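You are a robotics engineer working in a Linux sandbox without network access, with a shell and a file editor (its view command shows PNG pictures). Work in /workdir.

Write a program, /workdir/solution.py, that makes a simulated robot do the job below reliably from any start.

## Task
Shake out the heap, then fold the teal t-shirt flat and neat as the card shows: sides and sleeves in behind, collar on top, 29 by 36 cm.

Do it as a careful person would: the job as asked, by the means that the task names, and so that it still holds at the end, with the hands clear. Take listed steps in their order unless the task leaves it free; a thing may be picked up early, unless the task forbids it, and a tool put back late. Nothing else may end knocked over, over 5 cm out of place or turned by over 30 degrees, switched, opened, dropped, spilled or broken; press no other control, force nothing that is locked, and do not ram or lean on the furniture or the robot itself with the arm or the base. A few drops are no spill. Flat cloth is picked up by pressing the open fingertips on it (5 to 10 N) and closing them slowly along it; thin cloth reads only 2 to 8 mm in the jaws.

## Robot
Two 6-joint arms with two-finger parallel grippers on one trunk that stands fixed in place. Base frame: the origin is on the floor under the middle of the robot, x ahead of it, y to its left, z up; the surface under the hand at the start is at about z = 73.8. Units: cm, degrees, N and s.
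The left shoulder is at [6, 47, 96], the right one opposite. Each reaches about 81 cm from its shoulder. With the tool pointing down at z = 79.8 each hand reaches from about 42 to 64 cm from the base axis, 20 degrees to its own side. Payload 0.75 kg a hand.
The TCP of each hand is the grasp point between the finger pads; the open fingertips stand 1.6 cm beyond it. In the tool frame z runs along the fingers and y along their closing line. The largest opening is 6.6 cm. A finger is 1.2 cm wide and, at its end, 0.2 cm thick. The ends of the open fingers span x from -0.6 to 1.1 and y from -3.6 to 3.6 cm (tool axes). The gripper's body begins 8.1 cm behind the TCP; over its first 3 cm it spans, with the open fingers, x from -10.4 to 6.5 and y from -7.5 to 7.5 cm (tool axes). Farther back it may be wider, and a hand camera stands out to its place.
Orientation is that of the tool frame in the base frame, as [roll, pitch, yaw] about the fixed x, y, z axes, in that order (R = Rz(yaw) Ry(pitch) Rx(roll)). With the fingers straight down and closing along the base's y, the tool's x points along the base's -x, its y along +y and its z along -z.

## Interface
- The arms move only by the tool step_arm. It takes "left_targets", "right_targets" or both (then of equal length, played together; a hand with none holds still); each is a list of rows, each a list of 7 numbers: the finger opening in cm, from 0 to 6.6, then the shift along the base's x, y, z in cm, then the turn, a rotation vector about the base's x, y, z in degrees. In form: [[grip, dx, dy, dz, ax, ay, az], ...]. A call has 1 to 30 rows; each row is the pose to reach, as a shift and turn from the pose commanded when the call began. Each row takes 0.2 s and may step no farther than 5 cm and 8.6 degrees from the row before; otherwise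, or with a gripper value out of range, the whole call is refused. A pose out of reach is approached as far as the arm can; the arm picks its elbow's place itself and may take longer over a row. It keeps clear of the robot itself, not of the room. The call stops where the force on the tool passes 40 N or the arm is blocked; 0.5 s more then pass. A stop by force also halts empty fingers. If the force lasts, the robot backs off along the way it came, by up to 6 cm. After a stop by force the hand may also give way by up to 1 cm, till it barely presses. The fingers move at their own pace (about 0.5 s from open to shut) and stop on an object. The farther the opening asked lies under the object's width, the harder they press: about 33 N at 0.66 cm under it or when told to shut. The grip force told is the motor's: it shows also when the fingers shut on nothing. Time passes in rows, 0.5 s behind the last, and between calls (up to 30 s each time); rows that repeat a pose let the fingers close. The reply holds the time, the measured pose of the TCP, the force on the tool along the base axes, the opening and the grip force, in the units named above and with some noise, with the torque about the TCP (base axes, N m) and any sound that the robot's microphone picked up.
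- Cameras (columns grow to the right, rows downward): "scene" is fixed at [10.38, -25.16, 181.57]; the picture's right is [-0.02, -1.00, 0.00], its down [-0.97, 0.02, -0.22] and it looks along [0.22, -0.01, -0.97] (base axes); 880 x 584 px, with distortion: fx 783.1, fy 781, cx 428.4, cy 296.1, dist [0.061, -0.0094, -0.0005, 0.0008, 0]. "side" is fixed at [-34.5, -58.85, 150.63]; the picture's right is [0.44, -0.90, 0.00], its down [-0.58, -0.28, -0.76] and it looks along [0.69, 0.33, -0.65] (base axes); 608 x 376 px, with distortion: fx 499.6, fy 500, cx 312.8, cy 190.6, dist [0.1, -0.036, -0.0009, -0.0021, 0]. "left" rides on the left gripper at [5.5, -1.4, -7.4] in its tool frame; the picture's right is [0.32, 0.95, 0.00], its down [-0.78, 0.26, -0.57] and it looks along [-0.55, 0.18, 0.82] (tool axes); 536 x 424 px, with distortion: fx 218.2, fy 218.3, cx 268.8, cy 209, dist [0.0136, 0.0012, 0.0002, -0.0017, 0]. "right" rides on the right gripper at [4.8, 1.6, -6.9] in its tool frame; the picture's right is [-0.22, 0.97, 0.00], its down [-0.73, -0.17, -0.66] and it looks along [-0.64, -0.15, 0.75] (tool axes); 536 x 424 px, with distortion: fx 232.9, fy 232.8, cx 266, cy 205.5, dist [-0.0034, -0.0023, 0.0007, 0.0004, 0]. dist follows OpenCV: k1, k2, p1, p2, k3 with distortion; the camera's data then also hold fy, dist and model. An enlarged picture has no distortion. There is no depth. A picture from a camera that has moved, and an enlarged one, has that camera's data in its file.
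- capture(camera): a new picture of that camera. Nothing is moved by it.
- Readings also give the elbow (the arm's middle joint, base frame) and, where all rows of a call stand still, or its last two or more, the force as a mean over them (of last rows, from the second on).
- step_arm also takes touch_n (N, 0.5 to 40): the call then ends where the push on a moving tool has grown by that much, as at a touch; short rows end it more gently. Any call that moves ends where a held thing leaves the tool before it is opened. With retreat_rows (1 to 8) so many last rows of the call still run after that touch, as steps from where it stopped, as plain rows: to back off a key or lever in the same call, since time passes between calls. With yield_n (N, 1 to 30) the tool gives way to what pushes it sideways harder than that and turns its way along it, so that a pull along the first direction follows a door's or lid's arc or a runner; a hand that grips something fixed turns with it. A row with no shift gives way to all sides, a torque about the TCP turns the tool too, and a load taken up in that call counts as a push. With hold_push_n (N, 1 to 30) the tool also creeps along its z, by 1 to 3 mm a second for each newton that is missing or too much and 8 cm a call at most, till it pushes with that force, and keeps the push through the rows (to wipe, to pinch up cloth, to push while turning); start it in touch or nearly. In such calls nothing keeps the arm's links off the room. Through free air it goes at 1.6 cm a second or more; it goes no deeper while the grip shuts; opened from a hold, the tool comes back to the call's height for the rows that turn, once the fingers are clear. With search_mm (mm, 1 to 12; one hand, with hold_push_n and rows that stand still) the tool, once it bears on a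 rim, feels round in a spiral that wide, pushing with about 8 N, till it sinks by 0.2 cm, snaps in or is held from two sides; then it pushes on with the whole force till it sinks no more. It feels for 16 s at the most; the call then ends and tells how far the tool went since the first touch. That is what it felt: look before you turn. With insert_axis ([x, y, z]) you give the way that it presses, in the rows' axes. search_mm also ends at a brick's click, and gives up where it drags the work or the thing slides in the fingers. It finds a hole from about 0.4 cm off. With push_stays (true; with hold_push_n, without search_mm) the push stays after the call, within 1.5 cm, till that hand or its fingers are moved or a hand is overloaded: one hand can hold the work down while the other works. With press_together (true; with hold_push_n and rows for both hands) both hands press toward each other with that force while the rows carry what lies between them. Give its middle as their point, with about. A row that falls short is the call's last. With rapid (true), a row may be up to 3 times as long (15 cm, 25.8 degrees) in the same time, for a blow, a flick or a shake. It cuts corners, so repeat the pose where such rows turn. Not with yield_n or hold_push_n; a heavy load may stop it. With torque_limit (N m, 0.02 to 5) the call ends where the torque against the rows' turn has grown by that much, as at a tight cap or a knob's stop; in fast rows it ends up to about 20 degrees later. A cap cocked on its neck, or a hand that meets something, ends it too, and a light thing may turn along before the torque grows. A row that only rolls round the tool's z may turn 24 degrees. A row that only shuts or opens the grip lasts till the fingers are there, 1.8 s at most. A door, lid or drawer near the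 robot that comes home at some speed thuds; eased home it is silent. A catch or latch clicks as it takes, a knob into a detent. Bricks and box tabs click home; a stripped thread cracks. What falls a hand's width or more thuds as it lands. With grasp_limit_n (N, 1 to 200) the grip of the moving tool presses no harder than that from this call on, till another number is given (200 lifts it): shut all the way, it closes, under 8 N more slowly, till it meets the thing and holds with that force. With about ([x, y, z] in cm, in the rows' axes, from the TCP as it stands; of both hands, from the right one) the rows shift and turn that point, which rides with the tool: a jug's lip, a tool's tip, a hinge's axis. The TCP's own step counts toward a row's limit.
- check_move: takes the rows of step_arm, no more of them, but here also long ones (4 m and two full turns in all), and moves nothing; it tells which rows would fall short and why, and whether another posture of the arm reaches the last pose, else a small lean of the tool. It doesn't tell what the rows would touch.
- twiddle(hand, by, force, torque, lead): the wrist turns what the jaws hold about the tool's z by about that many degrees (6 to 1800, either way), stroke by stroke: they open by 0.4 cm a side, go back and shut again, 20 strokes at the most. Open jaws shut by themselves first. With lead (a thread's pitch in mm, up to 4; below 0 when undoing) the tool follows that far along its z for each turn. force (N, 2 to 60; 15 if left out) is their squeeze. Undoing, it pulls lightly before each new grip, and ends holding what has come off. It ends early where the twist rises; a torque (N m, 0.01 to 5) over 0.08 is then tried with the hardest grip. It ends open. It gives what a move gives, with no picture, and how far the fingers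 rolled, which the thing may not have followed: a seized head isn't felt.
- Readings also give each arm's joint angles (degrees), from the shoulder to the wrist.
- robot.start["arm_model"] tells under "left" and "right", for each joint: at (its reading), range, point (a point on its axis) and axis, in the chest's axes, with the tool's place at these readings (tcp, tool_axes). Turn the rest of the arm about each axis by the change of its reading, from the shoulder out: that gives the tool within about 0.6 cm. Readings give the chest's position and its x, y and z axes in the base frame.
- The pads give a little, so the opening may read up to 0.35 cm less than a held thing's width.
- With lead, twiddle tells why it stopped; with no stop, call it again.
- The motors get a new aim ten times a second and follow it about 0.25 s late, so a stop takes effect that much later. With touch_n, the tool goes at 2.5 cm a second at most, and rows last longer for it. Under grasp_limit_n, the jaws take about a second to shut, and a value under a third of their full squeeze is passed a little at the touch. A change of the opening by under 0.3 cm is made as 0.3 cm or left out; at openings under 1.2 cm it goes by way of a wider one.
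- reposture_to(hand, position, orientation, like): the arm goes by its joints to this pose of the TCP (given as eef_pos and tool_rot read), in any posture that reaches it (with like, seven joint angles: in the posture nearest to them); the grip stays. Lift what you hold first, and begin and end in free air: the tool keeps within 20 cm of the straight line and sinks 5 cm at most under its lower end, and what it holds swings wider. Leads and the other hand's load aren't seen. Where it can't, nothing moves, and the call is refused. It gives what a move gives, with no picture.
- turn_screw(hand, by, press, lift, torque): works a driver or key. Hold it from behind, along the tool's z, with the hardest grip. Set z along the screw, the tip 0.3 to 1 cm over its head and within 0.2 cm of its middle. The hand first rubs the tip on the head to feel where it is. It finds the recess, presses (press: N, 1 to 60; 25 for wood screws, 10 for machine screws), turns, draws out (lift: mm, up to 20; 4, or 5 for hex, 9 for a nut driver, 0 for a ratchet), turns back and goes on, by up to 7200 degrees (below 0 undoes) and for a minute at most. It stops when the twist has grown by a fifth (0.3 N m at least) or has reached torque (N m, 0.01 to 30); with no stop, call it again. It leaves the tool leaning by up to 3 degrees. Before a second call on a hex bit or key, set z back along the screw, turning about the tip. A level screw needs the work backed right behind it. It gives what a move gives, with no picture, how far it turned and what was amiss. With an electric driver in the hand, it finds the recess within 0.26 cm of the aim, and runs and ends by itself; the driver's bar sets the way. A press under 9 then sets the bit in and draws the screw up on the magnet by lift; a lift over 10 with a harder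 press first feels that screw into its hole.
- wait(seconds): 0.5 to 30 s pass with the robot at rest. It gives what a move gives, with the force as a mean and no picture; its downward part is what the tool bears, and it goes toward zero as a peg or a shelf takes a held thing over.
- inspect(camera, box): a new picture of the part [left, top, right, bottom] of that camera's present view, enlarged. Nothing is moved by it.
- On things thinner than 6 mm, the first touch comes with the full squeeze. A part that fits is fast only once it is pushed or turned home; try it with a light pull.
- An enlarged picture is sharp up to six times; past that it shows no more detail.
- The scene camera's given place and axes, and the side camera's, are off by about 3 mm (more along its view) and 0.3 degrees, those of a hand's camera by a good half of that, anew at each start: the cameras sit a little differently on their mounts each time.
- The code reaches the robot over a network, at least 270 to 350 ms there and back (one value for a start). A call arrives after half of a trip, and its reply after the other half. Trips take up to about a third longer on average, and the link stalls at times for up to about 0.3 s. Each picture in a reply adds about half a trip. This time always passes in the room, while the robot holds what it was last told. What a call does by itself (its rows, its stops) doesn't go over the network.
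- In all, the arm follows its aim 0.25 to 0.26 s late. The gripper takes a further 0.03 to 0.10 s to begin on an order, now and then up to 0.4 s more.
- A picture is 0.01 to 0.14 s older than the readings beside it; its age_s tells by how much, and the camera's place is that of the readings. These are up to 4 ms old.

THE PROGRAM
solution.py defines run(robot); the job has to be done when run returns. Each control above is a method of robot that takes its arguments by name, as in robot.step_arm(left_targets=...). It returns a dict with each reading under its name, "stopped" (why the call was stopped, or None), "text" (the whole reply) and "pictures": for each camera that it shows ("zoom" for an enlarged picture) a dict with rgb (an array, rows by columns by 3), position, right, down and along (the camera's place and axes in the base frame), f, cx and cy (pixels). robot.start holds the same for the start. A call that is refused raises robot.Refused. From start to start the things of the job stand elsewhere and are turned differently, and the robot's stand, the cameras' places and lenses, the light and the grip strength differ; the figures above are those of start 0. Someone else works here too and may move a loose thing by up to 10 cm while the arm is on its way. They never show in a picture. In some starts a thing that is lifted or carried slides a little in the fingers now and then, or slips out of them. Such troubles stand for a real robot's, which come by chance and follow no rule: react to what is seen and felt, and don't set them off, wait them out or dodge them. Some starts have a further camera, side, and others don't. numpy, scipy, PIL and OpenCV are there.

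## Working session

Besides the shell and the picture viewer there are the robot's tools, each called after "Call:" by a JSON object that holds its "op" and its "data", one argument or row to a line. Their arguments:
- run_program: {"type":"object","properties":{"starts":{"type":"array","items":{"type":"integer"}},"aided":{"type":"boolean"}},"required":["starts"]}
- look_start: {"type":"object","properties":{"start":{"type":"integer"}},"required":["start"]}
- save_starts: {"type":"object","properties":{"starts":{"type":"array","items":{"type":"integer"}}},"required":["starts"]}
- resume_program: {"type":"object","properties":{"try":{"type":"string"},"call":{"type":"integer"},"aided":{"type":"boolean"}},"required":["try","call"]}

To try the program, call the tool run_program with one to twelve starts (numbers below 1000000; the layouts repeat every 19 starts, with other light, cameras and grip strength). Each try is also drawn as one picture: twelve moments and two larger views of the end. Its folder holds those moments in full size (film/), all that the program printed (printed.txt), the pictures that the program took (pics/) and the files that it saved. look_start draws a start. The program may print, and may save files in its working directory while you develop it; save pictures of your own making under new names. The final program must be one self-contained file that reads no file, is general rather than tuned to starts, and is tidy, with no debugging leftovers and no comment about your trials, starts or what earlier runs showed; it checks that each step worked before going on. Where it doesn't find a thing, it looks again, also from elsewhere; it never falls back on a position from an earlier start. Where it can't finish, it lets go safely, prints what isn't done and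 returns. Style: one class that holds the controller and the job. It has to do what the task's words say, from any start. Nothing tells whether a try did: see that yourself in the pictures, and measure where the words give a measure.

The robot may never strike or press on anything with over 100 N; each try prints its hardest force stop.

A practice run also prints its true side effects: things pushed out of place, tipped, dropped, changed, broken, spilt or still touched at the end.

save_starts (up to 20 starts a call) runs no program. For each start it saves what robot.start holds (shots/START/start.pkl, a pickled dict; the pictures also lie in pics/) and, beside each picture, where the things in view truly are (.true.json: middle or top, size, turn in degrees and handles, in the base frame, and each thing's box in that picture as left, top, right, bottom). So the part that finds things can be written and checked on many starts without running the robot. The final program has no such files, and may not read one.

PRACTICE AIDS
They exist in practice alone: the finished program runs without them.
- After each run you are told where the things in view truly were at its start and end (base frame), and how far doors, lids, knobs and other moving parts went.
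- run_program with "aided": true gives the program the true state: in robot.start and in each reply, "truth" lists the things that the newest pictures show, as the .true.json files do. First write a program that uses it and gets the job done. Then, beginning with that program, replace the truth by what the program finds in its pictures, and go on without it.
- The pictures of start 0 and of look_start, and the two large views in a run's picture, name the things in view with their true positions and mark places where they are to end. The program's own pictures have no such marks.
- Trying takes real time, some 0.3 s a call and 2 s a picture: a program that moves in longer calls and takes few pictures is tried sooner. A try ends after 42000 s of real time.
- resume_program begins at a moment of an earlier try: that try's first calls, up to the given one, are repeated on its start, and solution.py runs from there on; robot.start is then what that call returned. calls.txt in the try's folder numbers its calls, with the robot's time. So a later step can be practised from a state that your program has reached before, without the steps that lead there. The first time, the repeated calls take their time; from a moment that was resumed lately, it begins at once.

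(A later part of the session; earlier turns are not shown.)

```bash
cd /workdir; ls; wc -l src/*.py; cat src/a_head.py src/b_motion.py
```

```text
build.py
dev
geo.py
lg.sh
mont.py
pics
runs
sheet.py
shots
solution.py
src
src_028
st.sh
start0
topv.py
view
  147 src/a_head.py
  278 src/b_motion.py
  233 src/c_vision.py
  173 src/d_unfold.py
  126 src/devwrap.py
   90 src/e_fold.py
   15 src/z_tail.py
 1062 total
"""Shakes out a heaped t-shirt and folds it to 29 by 36 cm, front and collar on top.

Lengths are in cm, angles in degrees, places in the robot's base frame.
"""
import itertools
import re

import cv2
import numpy as np
from scipy import ndimage, optimize
from scipy.spatial.transform import Rotation

HANDS = ("left", "right")
OTHER = {"left": "right", "right": "left"}
SIDE = {"left": 1, "right": -1}
OPEN = 6.6
FINGERTIP = 1.6
UPPER_ARM, HAND_LENGTH = 30.3, 20.0
TABLE_REACH = 71.0
TABLE_WIDTH, PLATE_FRONT = 70.0, 18.0
UP = np.array([0.0, 0.0, 1.0])
FINGERS_DOWN = Rotation.from_euler("xyz", [180, 0, 180], degrees=True)

WIDTH, LENGTH, TOLERANCE = 29.0, 36.0, 2.5
HEM_WIDTH, SHIRT_LENGTH, SLEEVE_SPAN = 47.5, 67.0, 69.0
PRINT_TO_CREASE, HELD_LINE, HELD_ROLL = 15.4, 10.5, 4.0

CARD_WIDTH, CARD_DEPTH, CARD_HEIGHT = 36.0, 10.5, 19.6

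# The table is mapped from above: rows run toward the robot, columns to its right.
MAP_CORNER, MAP_SCALE, MAP_SHAPE = np.array([105.0, 60.0]), 4, (400, 520)
GRID = MAP_CORNER - np.moveaxis(np.indices(MAP_SHAPE), 0, -1) / MAP_SCALE


class Setback(Exception):
    """A step did not work; the job has to go back to an earlier one."""


def norm(v):
    return np.linalg.norm(v, axis=-1)


def unit(v):
    return np.asarray(v, float) / max(norm(v), 1e-9)


def heading(v):
    return float(np.degrees(np.arctan2(v[1], v[0])))


def along(angle):
    return np.stack([np.cos(np.radians(angle)), np.sin(np.radians(angle))], -1)


def frame(angle):
    """The rows are the directions ahead and to the left."""
    return along(np.array([angle, angle + 90.0]))


def wrap(angle, period=360.0):
    return (angle + period / 2) % period - period / 2


def at_height(xy, z):
    xy = np.asarray(xy, float)[..., :2]
    return np.concatenate([xy, np.zeros_like(xy[..., :1]) + np.asarray(z)[..., None]], -1)


def attitude(azimuth, tilt=0.0, spin=0.0):
    """Fingers leaning by tilt toward azimuth, and spun about their own axis."""
    return Rotation.from_euler("ZYZ", [azimuth, -tilt, spin], degrees=True) * FINGERS_DOWN


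def disc(radius):
    size = 2 * round(radius * MAP_SCALE) + 1
    return cv2.getStructuringElement(cv2.MORPH_ELLIPSE, (size, size))


def largest(mask):
    count, labels, stats, _ = cv2.connectedComponentsWithStats(mask.astype(np.uint8))
    return labels == 1 + np.argmax(stats[1:, 4]) if count > 1 else np.zeros(mask.shape, bool)


def sample(image, pixels):
    """An image's values at (column, row) places."""
    pixels = np.asarray(pixels, float)
    values = ndimage.map_coordinates(image, pixels.reshape(-1, 2).T[::-1], np.float32, order=1, mode="nearest")
    return values.reshape(pixels.shape[:-1]).astype(float)


def lookup(table_map, xy):
    return sample(table_map, ((MAP_CORNER - xy) * MAP_SCALE)[..., ::-1])


def project(camera, points):
    """Pixels of points in a picture, and whether they fall inside it."""
    offset = points - camera["position"]
    depth = offset @ camera["along"]
    x, y = (np.clip(offset @ camera[axis] / np.maximum(depth, 1e-3), -1.7, 1.7) for axis in ("right", "down"))
    r2 = x * x + y * y
    k1, k2, p1, p2, k3 = np.zeros(5) if camera.get("dist") is None else camera["dist"]
    radial = 1 + r2 * (k1 + r2 * (k2 + r2 * k3))
    column = camera["cx"] + camera["f"] * (x * radial + 2 * p1 * x * y + p2 * (r2 + 2 * x * x))
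    row = camera["cy"] + (camera.get("fy") or camera["f"]) * (y * radial + p1 * (r2 + 2 * y * y) + 2 * p2 * x * y)
    rows, columns = camera["rgb"].shape[:2]
    inside = (depth > 1) & (1 + 3 * k1 * r2 + 5 * k2 * r2 ** 2 > 0.2)
    inside &= (column > 1) & (column < columns - 2) & (row > 1) & (row < rows - 2)
    return np.stack([column, row], -1), inside


def tints(rgb):
    """How red and how blue each pixel is against its green."""
    logs = np.log(cv2.GaussianBlur(rgb.astype(np.float32), (0, 0), 0.8) + 4)
    return logs[..., 0] - logs[..., 1], logs[..., 2] - logs[..., 1]


def card_likeness(camera):
    """Positive where a picture shows lettered cream paper, negative elsewhere."""
    warm = cv2.GaussianBlur(camera["red"] / 2 - camera["blue"], (0, 0), 1.5)
    light = np.log(camera["rgb"][..., 0] + np.float32(4))
    light -= np.median(light[(abs(warm) < 0.03) & (light > np.percentile(light, 35))])
    paper = cv2.morphologyEx(light, cv2.MORPH_CLOSE, np.ones((5, 5)))
    cream = (warm > 0.05) & (paper > -0.1)
    cream &= cv2.blur((cream & (paper - light > 0.15)).astype(np.float32), (31, 31)) > 0.04
    return cream - np.float32(0.35)


def shortfall(margin, wanted, weight=1.0):
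    return weight * np.maximum(wanted - margin, 0) ** 2


class ShirtFolder:
    def __init__(self, robot):
        self.robot = robot
        self.reading = robot.start
        self.shoulder = {hand: np.array([6.0, 47.0 * SIDE[hand], 96.0]) for hand in HANDS}
        self.aim, self.turn, self.grip = {}, {}, {hand: OPEN for hand in HANDS}
        self.adopt_pose(HANDS)
        self.twist = dict.fromkeys(HANDS, 0.0)
        self.table, self.touches = 73.8, []
        self.grey = {}
        self.camera_skew = {hand: np.zeros(3) for hand in HANDS}
        self.viewpoints = itertools.cycle((0, 8, -8))
        self.edges = self.card = None
        self.on_table = self.off_card = self.access = None
        self.shirt = self.known = self.lettering = None

    # ---------------------------------------------------------------- moving the arms

    def call(self, control, **arguments):
        reply = getattr(self.robot, control)(**arguments)
        if "left_eef_pos" in reply:
            self.reading = reply
        return reply

    def measured_pose(self, hand):
        return (np.array(self.reading[hand + "_eef_pos"], float),
                Rotation.from_euler("xyz", self.reading[hand + "_tool_rot"], degrees=True))

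    def adopt_pose(self, hands):
        for hand in hands:
            self.aim[hand], self.turn[hand] = self.measured_pose(hand)

    def azimuth(self, hand, place):
        return heading(np.asarray(place)[:2] - self.shoulder[hand][:2])

    def facing(self, hand, place, turn):
        """The way that a hand would face if its fingers were brought upright."""
        azimuth = self.azimuth(hand, place)
        fingers = turn.apply(UP)
        tilt = np.degrees(np.arctan2(fingers[:2] @ along(azimuth), -fingers[2]))
        closing = (attitude(azimuth, tilt).inv() * turn).apply([0, 1.0, 0])
        return azimuth + np.degrees(np.arctan2(closing[0], closing[1]))

    def reaches(self, hand, place, fingers):
        """Whether the arm holds its TCP at a place with the fingers along each of these directions."""
        wrist = place - HAND_LENGTH * fingers - self.shoulder[hand]
        out = np.maximum(norm(wrist[:, :2]), 1e-6)
        bend = np.arccos(np.minimum(norm(wrist) / (2 * UPPER_ARM), 1))
        slope = np.arctan2(out, wrist[:, 2])
        forearm, under = (at_height(wrist[:, :2] * (np.sin(angle) / out)[:, None], np.cos(angle))
                          for angle in (slope + bend, slope + bend + np.pi / 2))
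        wrist_bend = np.degrees(np.arccos(np.clip((forearm * fingers).sum(1), -1, 1))) * np.sign((under * fingers).sum(1))
        return (np.degrees(bend) > 13) & (np.degrees(slope - bend) < 79) & (wrist_bend > 17) & (wrist_bend < 120)

    def tilts(self, hand, place, toward=None):
        """The tilts of the fingers with which a place is reached."""
        tilts = np.arange(0, np.clip(43 + 4 * (place[2] - self.table - 3), 43, 134))
        way = along(self.azimuth(hand, place) if toward is None else toward)
        fingers = at_height(np.sin(np.radians(tilts))[:, None] * way, -np.cos(np.radians(tilts)))
        tilts = tilts[self.reaches(hand, place, fingers)]
        return tilts[tilts - np.arange(len(tilts)) == tilts[0]] if len(tilts) else tilts

    def track(self, hand, legs, counts):
        """One hand's rows along the legs. Where a leg names no rotation, the fingers hang as upright as they can."""
        places, facings = [self.aim[hand]], [self.facing(hand, self.aim[hand], self.turn[hand])]
        grips, fixed = [self.grip[hand]], {0: self.turn[hand]}
        for leg, count in zip(legs, counts):
            place, turn, grip = (*leg.get(hand, (places[-1], fixed.get(len(places) - 1))), None, None)[:3]
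            if isinstance(turn, Rotation):
                fixed[len(places) - 1 + count], turn = turn, self.facing(hand, place, turn)
            places += list(np.linspace(places[-1], place, count + 1)[1:])
            facings += list(np.linspace(facings[-1], facings[-1] if turn is None else turn, count + 1)[1:])
            grip = grips[-1] if grip is None else grip
            grips += list(np.linspace(grips[-1] if min(grip, grips[-1]) > 0 else grip, grip, count + 1)[1:])
        spans = []
        for row in range(len(places)):
            place = places[row]
            for _ in range(60):
                tilts = self.tilts(hand, place)
                if len(tilts):
                    break
                place = place + 0.5 * unit((self.shoulder[hand] - place) * [1, 1, place[2] > self.shoulder[hand][2]])
            spans.append(tilts[[0, -1]] if len(tilts) else (0, 0))
            if row not in fixed:
                places[row] = place
        least, most = np.transpose(spans)
        rows = np.arange(len(places))
        tilts = np.minimum((least - 6.0 * abs(rows[:, None] - rows)).max(1), most)
        azimuths = [self.azimuth(hand, place) for place in places]
        turns = [attitude(azimuth, tilt, facing - azimuth) for azimuth, tilt, facing in zip(azimuths, tilts, facings)]
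        track, first = [], 0
        for count in counts:
            last = first + count
            start, end = (fixed.get(row, turns[row]) for row in (first, last))
            direct = first in fixed and last in fixed and (end * start.inv()).magnitude() < 0.5
            extra = [(start * turns[first].inv()).as_rotvec(), (end * turns[last].inv()).as_rotvec()]
            for row in range(first + 1, last + 1):
                share = (row - first) / count
                if direct:
                    turn = Rotation.from_rotvec(share * (end * start.inv()).as_rotvec()) * start
                else:
                    turn = Rotation.from_rotvec(extra[0] + share * (extra[1] - extra[0])) * turns[row]
                track.append((places[row], turn, grips[row]))
            first = last
        return track

    def move(self, *legs, **options):
        """Moves through legs. A leg gives hands their (place, facing or rotation, grip), and may set
        the length of a row ("step") or the least number of rows ("rows")."""
        hands = [hand for hand in HANDS if any(hand in leg for leg in legs)]
        now = {hand: (self.aim[hand], self.facing(hand, self.aim[hand], self.turn[hand])) for hand in hands}
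        counts = []
        for leg in legs:
            count = leg.get("rows", 1)
            for hand in set(hands) & set(leg):
                place, turn = (*leg[hand], None)[:2]
                facing = self.facing(hand, place, turn) if isinstance(turn, Rotation) else turn
                facing = now[hand][1] if facing is None else facing
                count = max(count, norm(place - now[hand][0]) / leg.get("step", 8), abs(facing - now[hand][1]) / 14)
                now[hand] = place, facing
            counts.append(int(np.ceil(count)))
        tracks = {hand: self.track(hand, legs, counts) for hand in hands}
        options.setdefault("rapid", "hold_push_n" not in options)
        options.setdefault("grasp_limit_n", 200)
        longest, widest = (14, 20) if options["rapid"] else (4.5, 8)
        rows, before = [], {hand: (self.aim[hand], self.turn[hand]) for hand in hands}
        for row in range(sum(counts)):
            after = {hand: tracks[hand][row] for hand in hands}
            shift = {hand: after[hand][0] - before[hand][0] for hand in hands}
            swing = {hand: (after[hand][1] * before[hand][1].inv()).as_rotvec() for hand in hands}
            steepest = {hand: np.interp(norm((after[hand][0] - self.shoulder[hand])[:2]), [50, 60], [14, 5]) for hand in hands}
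            parts = 1 + int(max(max(norm(shift[hand]) / longest, abs(shift[hand][2]) / steepest[hand],
                                    np.degrees(norm(swing[hand])) / widest) for hand in hands))
            for share in np.arange(1, parts + 1) / parts:
                rows.append({hand: (before[hand][0] + share * shift[hand],
                                    Rotation.from_rotvec(share * swing[hand]) * before[hand][1],
                                    after[hand][2]) for hand in hands})
            before = after
        self.play(rows, options)

    def play(self, rows, options):
        """Sends rows to the robot, and goes on behind any row that falls short."""
        while rows:
            part = rows[:30]
            targets = {hand + "_targets": [[float(np.clip(grip, 0, OPEN)), *map(float, place - self.aim[hand]),
                                            *map(float, (turn * self.turn[hand].inv()).as_rotvec(degrees=True))]
                                           for place, turn, grip in (row[hand] for row in part)] for hand in part[0]}
            reply = self.call("step_arm", **targets, **options)
            short = dict(re.findall(r"(left|right) hand out of reach, approached as far as the arm can: rows? (\d+)", reply["text"]))
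            ended = re.findall(r"row (\d+)", reply["stopped"] or "") or list(short.values()) or [len(part)]
            done = int(np.clip(max(map(int, ended)), 1, len(part)))
            for hand, pose in part[done - 1].items():
                self.aim[hand], self.turn[hand], self.grip[hand] = pose
            if reply["stopped"]:
                self.adopt_pose(part[0])
                raise Setback(reply["stopped"])
            rows = rows[done:]
            if short:
                self.adopt_pose(short)
                if rows:
                    self.move(*({**row, "step": 14} for row in rows[min(2, len(rows) - 1):]), **options)
                return

    def above(self, xy, height):
        return at_height(xy, self.table + height)

    def lookout(self, hand):
        """Where a hand is out of the way and its camera sees the table."""
        return self.above([48, 48 * SIDE[hand] - 4], 44), attitude(-80 * SIDE[hand], 22), OPEN

    def withdraw(self, hands=HANDS):
        inward = {hand: self.aim[hand] + 0.05 * (self.shoulder[hand] - self.aim[hand]) for hand in hands}
        return ({hand: (at_height(inward[hand], max(self.aim[hand][2], self.table + 28)),) for hand in hands},
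                {**{hand: self.lookout(hand) for hand in hands}, "step": 10})

    def pair(self, centre, way, span, height, lean=None, **leg):
        """A leg with the hands span apart across the direction way, turned to that line as they took the cloth.
        With lean, the fingers point ahead by that angle, but never straight along the forearm."""
        for hand in HANDS:
            place = self.above(centre + SIDE[hand] * span / 2 * along(way + 90), height)
            azimuth = self.azimuth(hand, place)
            turn = np.clip(way - 90 * SIDE[hand] + self.twist[hand], azimuth - 125, azimuth + 125)
            if lean:
                toward = azimuth + SIDE[hand] * max(SIDE[hand] * (way - azimuth), 34)
                turn = attitude(toward, lean, turn - toward)
            leg[hand] = place, turn
        return leg

    def sweep(self, origin, way, *stations, lean=None):
        """Legs for both hands through (ahead of origin, height, span, step) stations."""
        return [self.pair(origin + ahead * along(way), way, span, height, lean, step=step) for ahead, height, span, step in stations]

    def drape(self, end, way, span, length, drag, left_hanging=0.0):
        """Legs that trail a hanging length of cloth onto the table, so that its held line would come to lie at end.
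        Its lower edge is dragged along at first, which draws it out flat."""
        shares = np.linspace(0.86, left_hanging / length, 2 + int((length - left_hanging) / 8))
        stations = [(-length * share ** 1.7 - 4, length * share + 3.2, span, 4.5) for share in shares]
        return [*self.sweep(end, way, (-length - drag, length + 7, span, 7)), {"rows": 2},
                *self.sweep(end, way, (2 - length - drag, length + 3.5, span, 3), *stations)]

    # ---------------------------------------------------------------- holding cloth

    def fingertips_at(self, hand, xy, facing):
        """The pose with both fingertips on the table at xy, facing as nearly that way as reach allows."""
        azimuth = self.azimuth(hand, xy)
        for toward in np.linspace(facing, azimuth, 11):
            tilts = self.tilts(hand, self.above(xy, 0.3), toward)
            if len(tilts):
                break
        turn = attitude(toward, min(tilts[0] + min(tilts[0], 5), tilts[-1]) if len(tilts) else 42)
        return self.above(xy, 0) - FINGERTIP * turn.apply(UP), turn

    def seat(self, poses, openings, stop=1.2):
        """Sets open fingers down on the table, pressing lightly. On the way each hand's camera corrects its aim."""
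        def hover(height, **leg):
            return {hand: (place + height * UP, turn, openings[hand]) for hand, (place, turn) in poses.items()} | leg

        far = max(norm((self.aim[hand] - poses[hand][0])[:2]) for hand in poses) > 8
        approach = [{hand: (place + 24 * UP, self.facing(hand, place, turn), openings[hand])
                     for hand, (place, turn) in poses.items()} | {"step": 10}, hover(stop + 7, step=6)] if far else []
        self.move(*approach, hover(stop + 3, step=3))
        poses = {hand: (place + at_height(self.offset_seen(hand, place[:2]), 0), turn) for hand, (place, turn) in poses.items()}
        self.move(hover(stop + 2), hover(stop, step=1))
        for _ in range(4):
            self.adopt_pose(poses)
            before = dict(self.aim)
            self.move({hand: (at_height(place, self.aim[hand][2]), turn) for hand, (place, turn) in poses.items()},
                      {"rows": 7}, hold_push_n=5)
            self.adopt_pose(poses)
            if all(before[hand][2] - self.aim[hand][2] < 2.0 for hand in poses):
                break

    def pinch(self, spots, opening=4.0):
        """Pinches up flat cloth near its outline with one hand or both; spots gives each its (xy, facing)."""
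        for attempt in range(3):
            self.seat({hand: self.fingertips_at(hand, *spot) for hand, spot in spots.items()},
                      dict.fromkeys(spots, opening + 0.7 * attempt), 1.2 if self.touches else 2.0)
            self.touches += [(self.aim[hand] + FINGERTIP * self.turn[hand].apply(UP))[2] - 0.25 for hand in spots]
            self.table = float(np.median(self.touches))
            self.shut({hand: -0.3 * UP for hand in spots}, 6)
            empty = [hand for hand in spots if not self.holds(hand)]
            if len(empty) != 1 or attempt == 2:
                break
            xy, facing = spots[empty[0]]
            self.look_closely(empty[0], xy)
            spots = {empty[0]: (self.rim_spot(xy), facing)}
        self.check_hold(spots)

    def pinch_both(self, spots):
        arms = [np.linspace(self.shoulder[hand][:2], spots[hand], 30) for hand in HANDS]
        if norm(arms[0][:, None] - arms[1]).min() < 14 or any(lookup(self.access[hand], spots[hand]) < -1 for hand in HANDS):
            raise Setback("the shirt's corners lie out of reach")
        self.pinch({hand: (spots[hand], self.azimuth(hand, spots[hand])) for hand in HANDS})

    def shut(self, shifts, rows, **options):
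        """Closes seated fingers slowly, while each hand goes on by its shift, and lifts them a little."""
        goals = {hand: self.aim[hand] + shift for hand, shift in shifts.items()}
        self.move({hand: (goals[hand], self.turn[hand], 1.5) for hand in goals} | {"rows": rows},
                  {hand: (goals[hand] - 0.1 * UP, self.turn[hand], 0) for hand in goals},
                  {hand: (goals[hand] + 0.3 * UP, self.turn[hand]) for hand in goals} | {"rows": 4}, rapid=False, **options)
        self.adopt_pose(goals)
        self.move({hand: (self.aim[hand] + 5 * UP, self.turn[hand]) for hand in goals} | {"step": 1.7})
        for _ in range(2):
            slack = [hand for hand in goals if self.holds(hand) and self.reading[hand + "_grip_force"] < 18]
            for limit in (12, 200) if slack else ():
                self.move({hand: (self.aim[hand], self.turn[hand]) for hand in slack}, grasp_limit_n=limit)

    def holds(self, hand):
        return self.grip[hand] == 0 and self.reading[hand + "_gripper_width"] > 0.06

    def check_hold(self, hands=HANDS):
        for hand in hands:
            if not self.holds(hand):
                raise Setback(f"the {hand} hand has no cloth in it")

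    def note_hold(self):
        """Notes how the hands are turned to the line between them, and tells its centre, way and span."""
        line = (self.aim["left"] - self.aim["right"])[:2]
        way = wrap(heading(line) - 90)
        for hand in HANDS:
            self.twist[hand] = self.facing(hand, self.aim[hand], self.turn[hand]) - way + 90 * SIDE[hand]
        return self.aim["right"][:2] + line / 2, way, norm(line)

    def tension(self):
        line = unit(self.aim["left"] - self.aim["right"])
        return (np.array(self.reading["right_force"]) - self.reading["left_force"]) @ line / 2

    def let_go(self, out=2.0):
        """Opens both hands, slips them off the cloth outward and takes them to their lookouts."""
        line = unit((self.aim["left"] - self.aim["right"]) * [1, 1, 0])
        self.move({hand: (self.aim[hand] + 0.3 * SIDE[hand] * line, self.turn[hand], 3.5) for hand in HANDS} | {"rows": 3},
                  {hand: (self.aim[hand] + out * SIDE[hand] * line + 3 * UP,) for hand in HANDS} | {"step": 2},
                  *self.withdraw())
```

```bash
cd /workdir; cat src/c_vision.py
```

```text
    # ---------------------------------------------------------------- seeing

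    def picture(self, name):
        """A new picture, with how much like the shirt each of its pixels is."""
        camera = dict(self.call("capture", camera=name)["pictures"][name], name=name)
        for key in ("position", "right", "down", "along"):
            camera[key] = np.asarray(camera[key], float)
        red, blue = tints(camera["rgb"])
        if name not in self.grey:
            pixels, inside = project(camera, self.above(GRID[120:320:4, 200:360:4], 0))
            self.grey[name] = [float(np.percentile(sample(tint, pixels[inside]), 60)) for tint in (red, blue)]
        camera["red"], camera["blue"] = red - self.grey[name][0], blue - self.grey[name][1]
        camera["teal"] = np.clip(0.5 - (camera["red"] + 0.24) / 0.1, 0, 1) * (abs(camera["blue"]) < 0.25)
        return camera

    def view(self, camera, points, skew=None):
        """Pixels of points in a picture, and whether it shows them unhidden by the robot."""
        name = camera["name"]
        if name in HANDS:
            tcp, turn = self.measured_pose(name)
            skew = self.camera_skew[name] if skew is None else skew
            points = tcp + (points - tcp) @ Rotation.from_rotvec(skew, degrees=True).as_matrix()
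        pixels, seen = project(camera, points)
        rays = points - camera["position"]
        rays /= norm(rays)[..., None]
        if name in HANDS:
            eye, rays = turn.inv().apply(camera["position"] - tcp), rays @ turn.as_matrix()
            gap = self.reading[name + "_gripper_width"] / 2
            for plane, end in ((2.2, -2.5), (1.2, 2.1), (-0.9, 2.1), (-2.2, -2.5)):
                hit = eye + rays * (plane - eye[0]) / np.minimum(rays[..., :1], -1e-3)
                aside, ahead = abs(hit[..., 1]) - gap, hit[..., 2]
                seen &= ~((ahead < end) & (aside > -0.4) & (aside < 2 - 0.6 * ahead)) & (ahead > -7)
        else:
            for hand in HANDS:
                tcp, turn = self.measured_pose(hand)
                elbow, wrist = np.array(self.reading[hand + "_elbow"]), tcp - HAND_LENGTH * turn.apply(UP)
                links = [(self.shoulder[hand], elbow, 7), (elbow, wrist, 5.5), (wrist, tcp, 5),
                         (tcp + turn.apply([-5, 0, -10]), tcp + turn.apply([1, 0, -10]), 8.5)]
                for start, end, radius in links:
                    for ball in np.linspace(start, end, 2 + int(norm(end - start) / 6)) - camera["position"]:
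                        seen &= ball @ ball - (rays @ ball) ** 2 > radius ** 2
        return pixels, seen

    def align(self, camera, shirt, known):
        """Finds by how much a hand's camera is turned, from the outline that the scene camera knows."""
        near = known & (cv2.dilate(shirt.astype(np.uint8), disc(10)) > 0) & (self.on_table > 1)
        points, wanted = self.above(GRID[::4, ::4][near[::4, ::4]], 0.8), shirt[::4, ::4][near[::4, ::4]]
        skew = self.camera_skew[camera["name"]]
        for blur in (12, 4, 1.5):
            teal = cv2.GaussianBlur(camera["teal"], (0, 0), blur)
            seen = self.view(camera, points, skew)[1]

            def misfit(trial):
                return np.append(sample(teal, self.view(camera, points[seen], trial)[0]) - wanted[seen], 0.3 * trial)

            skew = optimize.least_squares(lambda trial: misfit(trial - 100), skew + 100, diff_step=1e-3, max_nfev=12).x - 100
        self.camera_skew[camera["name"]] = skew

    def survey(self, names=("scene", *HANDS), height=0.6):
        """Maps the shirt with the scene camera, and with the hands' cameras where that one sees nothing."""
        points = self.above(GRID, height)
        shirt, known = np.zeros(MAP_SHAPE, bool), np.zeros(MAP_SHAPE, bool)
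        self.colours, steepest = np.zeros((*MAP_SHAPE, 3), np.uint8), np.zeros(MAP_SHAPE)
        for name in names:
            camera = self.picture(name)
            if name in HANDS and shirt.sum() > 600 * MAP_SCALE ** 2:
                self.align(camera, shirt, steepest > 1)
            pixels, seen = self.view(camera, points, None if "scene" in names else np.zeros(3))
            rays = camera["position"] - points
            steep = seen * (rays[..., 2] / norm(rays) + (name == "scene")) * (GRID[..., 0] > PLATE_FRONT + 3)
            better = steep > np.maximum(steepest, 0.45)
            shirt[better] = sample(camera["teal"], pixels[better]) > 0.5
            self.colours[better] = cv2.remap(camera["rgb"], pixels.astype(np.float32), None, cv2.INTER_LINEAR)[better]
            steepest[better], known = steep[better], known | better
        whole = cv2.morphologyEx((shirt & (self.off_card > -1)).astype(np.uint8), cv2.MORPH_CLOSE, disc(1.0))
        self.shirt, self.known = ndimage.binary_fill_holes(largest(whole)), known
        green = np.median(self.colours[shirt, 1]) if shirt.any() else 255
        self.lettering = self.shirt & (self.colours[..., 0] > 1.1 * green)

    def look_closely(self, hand, xy):
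        """Maps the shirt round xy with an empty hand's own camera."""
        azimuth = self.azimuth(hand, xy)
        self.move({hand: (at_height(self.aim[hand], max(self.aim[hand][2], self.table + 12)), None, OPEN), "step": 4},
                  {hand: (self.above(xy - 13 * along(azimuth), 15), azimuth)}, {"rows": 2})
        self.survey([hand])

    def offset_seen(self, hand, xy):
        """How far off its mapped place the outline round xy lies, as the hand above it sees it."""
        camera = self.picture(hand)
        near = xy + np.mgrid[-8:8.1:0.4, -8:8.1:0.4].reshape(2, -1).T
        pixels, seen = self.view(camera, self.above(near, 0.5), np.zeros(3))
        seen &= (lookup(self.known, near) > 0.9) & (lookup(self.on_table, near) > 0)
        weights = np.exp(-norm(near[seen] - xy) ** 2 / 32)
        shifts = np.mgrid[-4:4.1:0.2, -4:4.1:0.2].reshape(2, -1).T
        misfit = abs(lookup(self.shirt, near[seen] - shifts[:, None]) - sample(camera["teal"], pixels[seen])) @ weights
        return shifts[np.argmin(misfit + 2.5 * norm(shifts) ** 2)]

    def corner(self, cost):
        """The place on the outline that is the sharpest for its cost."""
        bare = self.known & ~self.shirt & (self.on_table > 0)
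        rim = self.shirt & ndimage.binary_dilation(bare)
        if not rim.any():
            raise Setback("the shirt's outline was not found")
        filled = 1 - cv2.filter2D(bare.astype(np.float32), -1, disc(6) / disc(6).sum())[rim]
        return GRID[rim][np.argmin(filled + cost(GRID[rim]))]

    def inside(self, tip):
        """Where to pinch the shirt at a place on its outline."""
        return tip + 2.8 * unit(GRID[self.shirt & (norm(GRID - tip) < 5)].mean(0) - tip)

    def rim_spot(self, xy):
        return self.inside(self.corner(lambda places: 0.04 * norm(places - xy)))

    def find_tip(self, hand, way):
        """The shirt's farthest point in the direction way, if it is in plain view."""
        points = GRID[self.shirt & (self.access[hand] > -2)]
        tip = points[np.argmax(points @ along(way))] if len(points) else None
        return tip if len(points) and self.known[norm(GRID - tip) < 3].all() else None

    def is_hem(self, left, right):
        """Whether the shirt lies as a flat oblong behind these two corners."""
        width = norm(left - right)
        local = np.mgrid[-6:20, -30:31].reshape(2, -1).T
        margin = np.minimum(local[:, 0], width / 2 - abs(local[:, 1]))
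        wrong = lookup(self.shirt, (left + right) / 2 + local @ frame(heading(left - right) - 90)) - (margin > 0)
        return abs(width - HEM_WIDTH) < 6 and abs(wrong[abs(margin) > 2.5]).mean() < 0.05

    def find_print(self, way):
        """The middle of the print's top edge and the direction from collar to hem, which is roughly way."""
        points = GRID[self.lettering & largest(cv2.dilate(self.lettering.astype(np.uint8), disc(1.0)))]
        if len(points) < 30 * MAP_SCALE ** 2:
            return None

        def crispness(trial):
            profile = np.histogram((points - points.mean(0)) @ along(trial), np.arange(-12, 12, 0.02))[0]
            return np.sum(ndimage.gaussian_filter1d(profile.astype(float), 12, order=1) ** 2)

        way = max(way + np.arange(-30, 30, 0.5), key=crispness)
        down, across = frame(way) @ points.T
        top = np.percentile(down, 3)
        ends = np.percentile(across[down < top + 4], [1, 99])
        return [top, ends.mean()] @ frame(way), way

    def reach_of_cloth(self, start, way):
        """How far the shirt goes on from start in the direction way."""
        steps = np.arange(0, 60, 0.1)
        return float(steps[np.argmax(lookup(self.shirt, start + steps[:, None] * along(way)) < 0.5)])

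    def find_edge(self, cameras, start, ways):
        """Finds an edge that passes near start, as (x, y, way), with the bluish table top to its right."""
        offsets, lengths = np.arange(-18, 18, 0.5), np.arange(3, 60, 1.0)
        right = along(ways - 90)[:, None, None]
        line = start + offsets[:, None, None] * right + lengths[:, None] * along(ways)[:, None, None]
        for camera in cameras:
            cool = cv2.GaussianBlur(camera["blue"] - camera["red"] / 2, (0, 0), 1)
            cloth = cv2.dilate(camera["teal"], np.ones((7, 7)))
            (inner, seen), (outer, also) = (self.view(camera, self.above(line + aside * right, 0)) for aside in (1, -1))
            seen &= also & (sample(cloth, inner) + sample(cloth, outer) < 0.2) & (sample(cool, inner) > -0.06)
            score = (np.clip(sample(cool, inner) - sample(cool, outer), -0.05, 0.05) * seen).sum(2) / 0.05
            score = ndimage.uniform_filter1d(score, 3, axis=1)
            if score.max() > 8:
                turn, shift = np.unravel_index(score.argmax(), score.shape)
                return np.append(start + offsets[shift] * along(ways[turn] - 90), ways[turn])
        raise Setback("an edge of the table was not found")

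    def find_card(self, cameras):
        """Finds the card as (far end of its foot, heading of its foot), in scene pictures with the arm in several places."""
        cream = np.max([card_likeness(camera) for camera in cameras], 0)
        back, rise = (a.ravel() for a in np.meshgrid(np.arange(-3.5, CARD_WIDTH, 2.0), np.arange(-0.17, 1, 0.08)))
        sign = np.where((back > 0) & (rise > 0), 1, -1)

        def score(trials):
            foot, way = trials[:, None, :2], trials[:, None, 2]
            xy = foot - back[:, None] * along(way) + (rise * CARD_DEPTH)[:, None] * along(way - 90)
            pixels, seen = project(cameras[0], self.above(xy, rise * CARD_HEIGHT))
            return (sample(cream, pixels) * sign * seen).sum(1)

        best = np.array([48.0, -40.0, 45.0])
        for steps, reach in (((2.5, 2.5, 5), 9), ((0.6, 0.6, 1.2), 5)):
            trials = best + (np.indices([2 * reach + 1] * 3).reshape(3, -1).T - reach) * steps
            scores = score(trials)
            best = trials[scores.argmax()]
        if scores.max() < 15:
            raise Setback("the card was not found")
        return best

    def map_table(self):
        """Maps how far each place is inside the table's edge, off the card, and within each hand's access."""
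        self.on_table = np.min([(GRID - edge[:2]) @ along(edge[2] - 90) for edge in self.edges], 0)
        foot, axes = self.card[:2], np.array([-along(self.card[2]), along(self.card[2] - 90)])
        outside = abs((GRID - foot) @ axes.T - [CARD_WIDTH / 2, 7]) - [CARD_WIDTH / 2, 7]
        self.off_card = norm(np.maximum(outside, 0)) + np.minimum(outside.max(-1), 0)

        def off_board(xy, height):
            local, slope = at_height((xy - foot) @ axes.T, height), np.array([0, CARD_DEPTH, CARD_HEIGHT])
            nearest = np.clip(local @ slope / (slope @ slope), 0, 1)[..., None] * slope
            nearest[..., 0] = np.clip(local[..., 0], 0, CARD_WIDTH)
            return norm(local - nearest)

        self.access = {}
        for hand in HANDS:
            offset = GRID - self.shoulder[hand][:2]
            out = np.maximum(norm(offset), 1)
            tilt = np.radians(np.clip((out - 52) * 2.1, 0, 42))
            margins = [TABLE_REACH - out, out - 28, self.on_table - 2, GRID[..., 0] - PLATE_FRONT - 5]
            for up_hand, up_arm, radius in ((0, 0, 4), (12, 0, 9), (21, 0, 5), (21, 7, 3)):
                xy = GRID - offset * ((up_hand * np.sin(tilt) + up_arm) / out)[..., None]
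                margins.append(off_board(xy, up_hand * np.cos(tilt) + 0.45 * up_arm) - radius)
            self.access[hand] = np.min(margins, 0)

    def find_room(self):
        """Finds the table's edges and the card. Each time it is called, the hands look from another place."""
        shift = next(self.viewpoints)
        place, turn, grip = self.lookout("left")
        self.move(self.withdraw()[0], {"left": (place - [abs(shift), shift, 0], turn, grip),
                                       "right": (self.above([12 + shift, -18], 40), 80.0), "step": 10})
        cameras = [self.picture("scene"), self.picture("left")]
        left = self.find_edge(cameras, np.array([PLATE_FRONT, 0]), np.arange(25, 66, 1.0))
        far = self.find_edge(cameras, left[:2] + TABLE_WIDTH * along(left[2]), left[2:] - 90)
        self.edges = left, far, left + [*TABLE_WIDTH * along(left[2] - 90), 180]
        self.move(self.withdraw()[1])
        self.card = self.find_card([cameras[0], self.picture("scene")])
        self.map_table()

    def best_place(self, usual, cost):
        """The place and direction near the usual (x, y, way) that suit a lay best. The cost is given a
        function that turns (ahead, left) offsets into places, for all candidates at once."""
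        changes = np.mgrid[-12:13, -14:15, -20:21:2].reshape(3, -1).T
        centre, way = usual[:2] + changes[:, :2] * 1.0, usual[2] + changes[:, 2] * 1.0
        costs = cost(lambda ahead, left: centre + ahead * along(way) + left * along(way + 90))
        best = np.argmin(costs + changes ** 2 @ [0.03, 0.03, 0.01])
        return centre[best], way[best]
```

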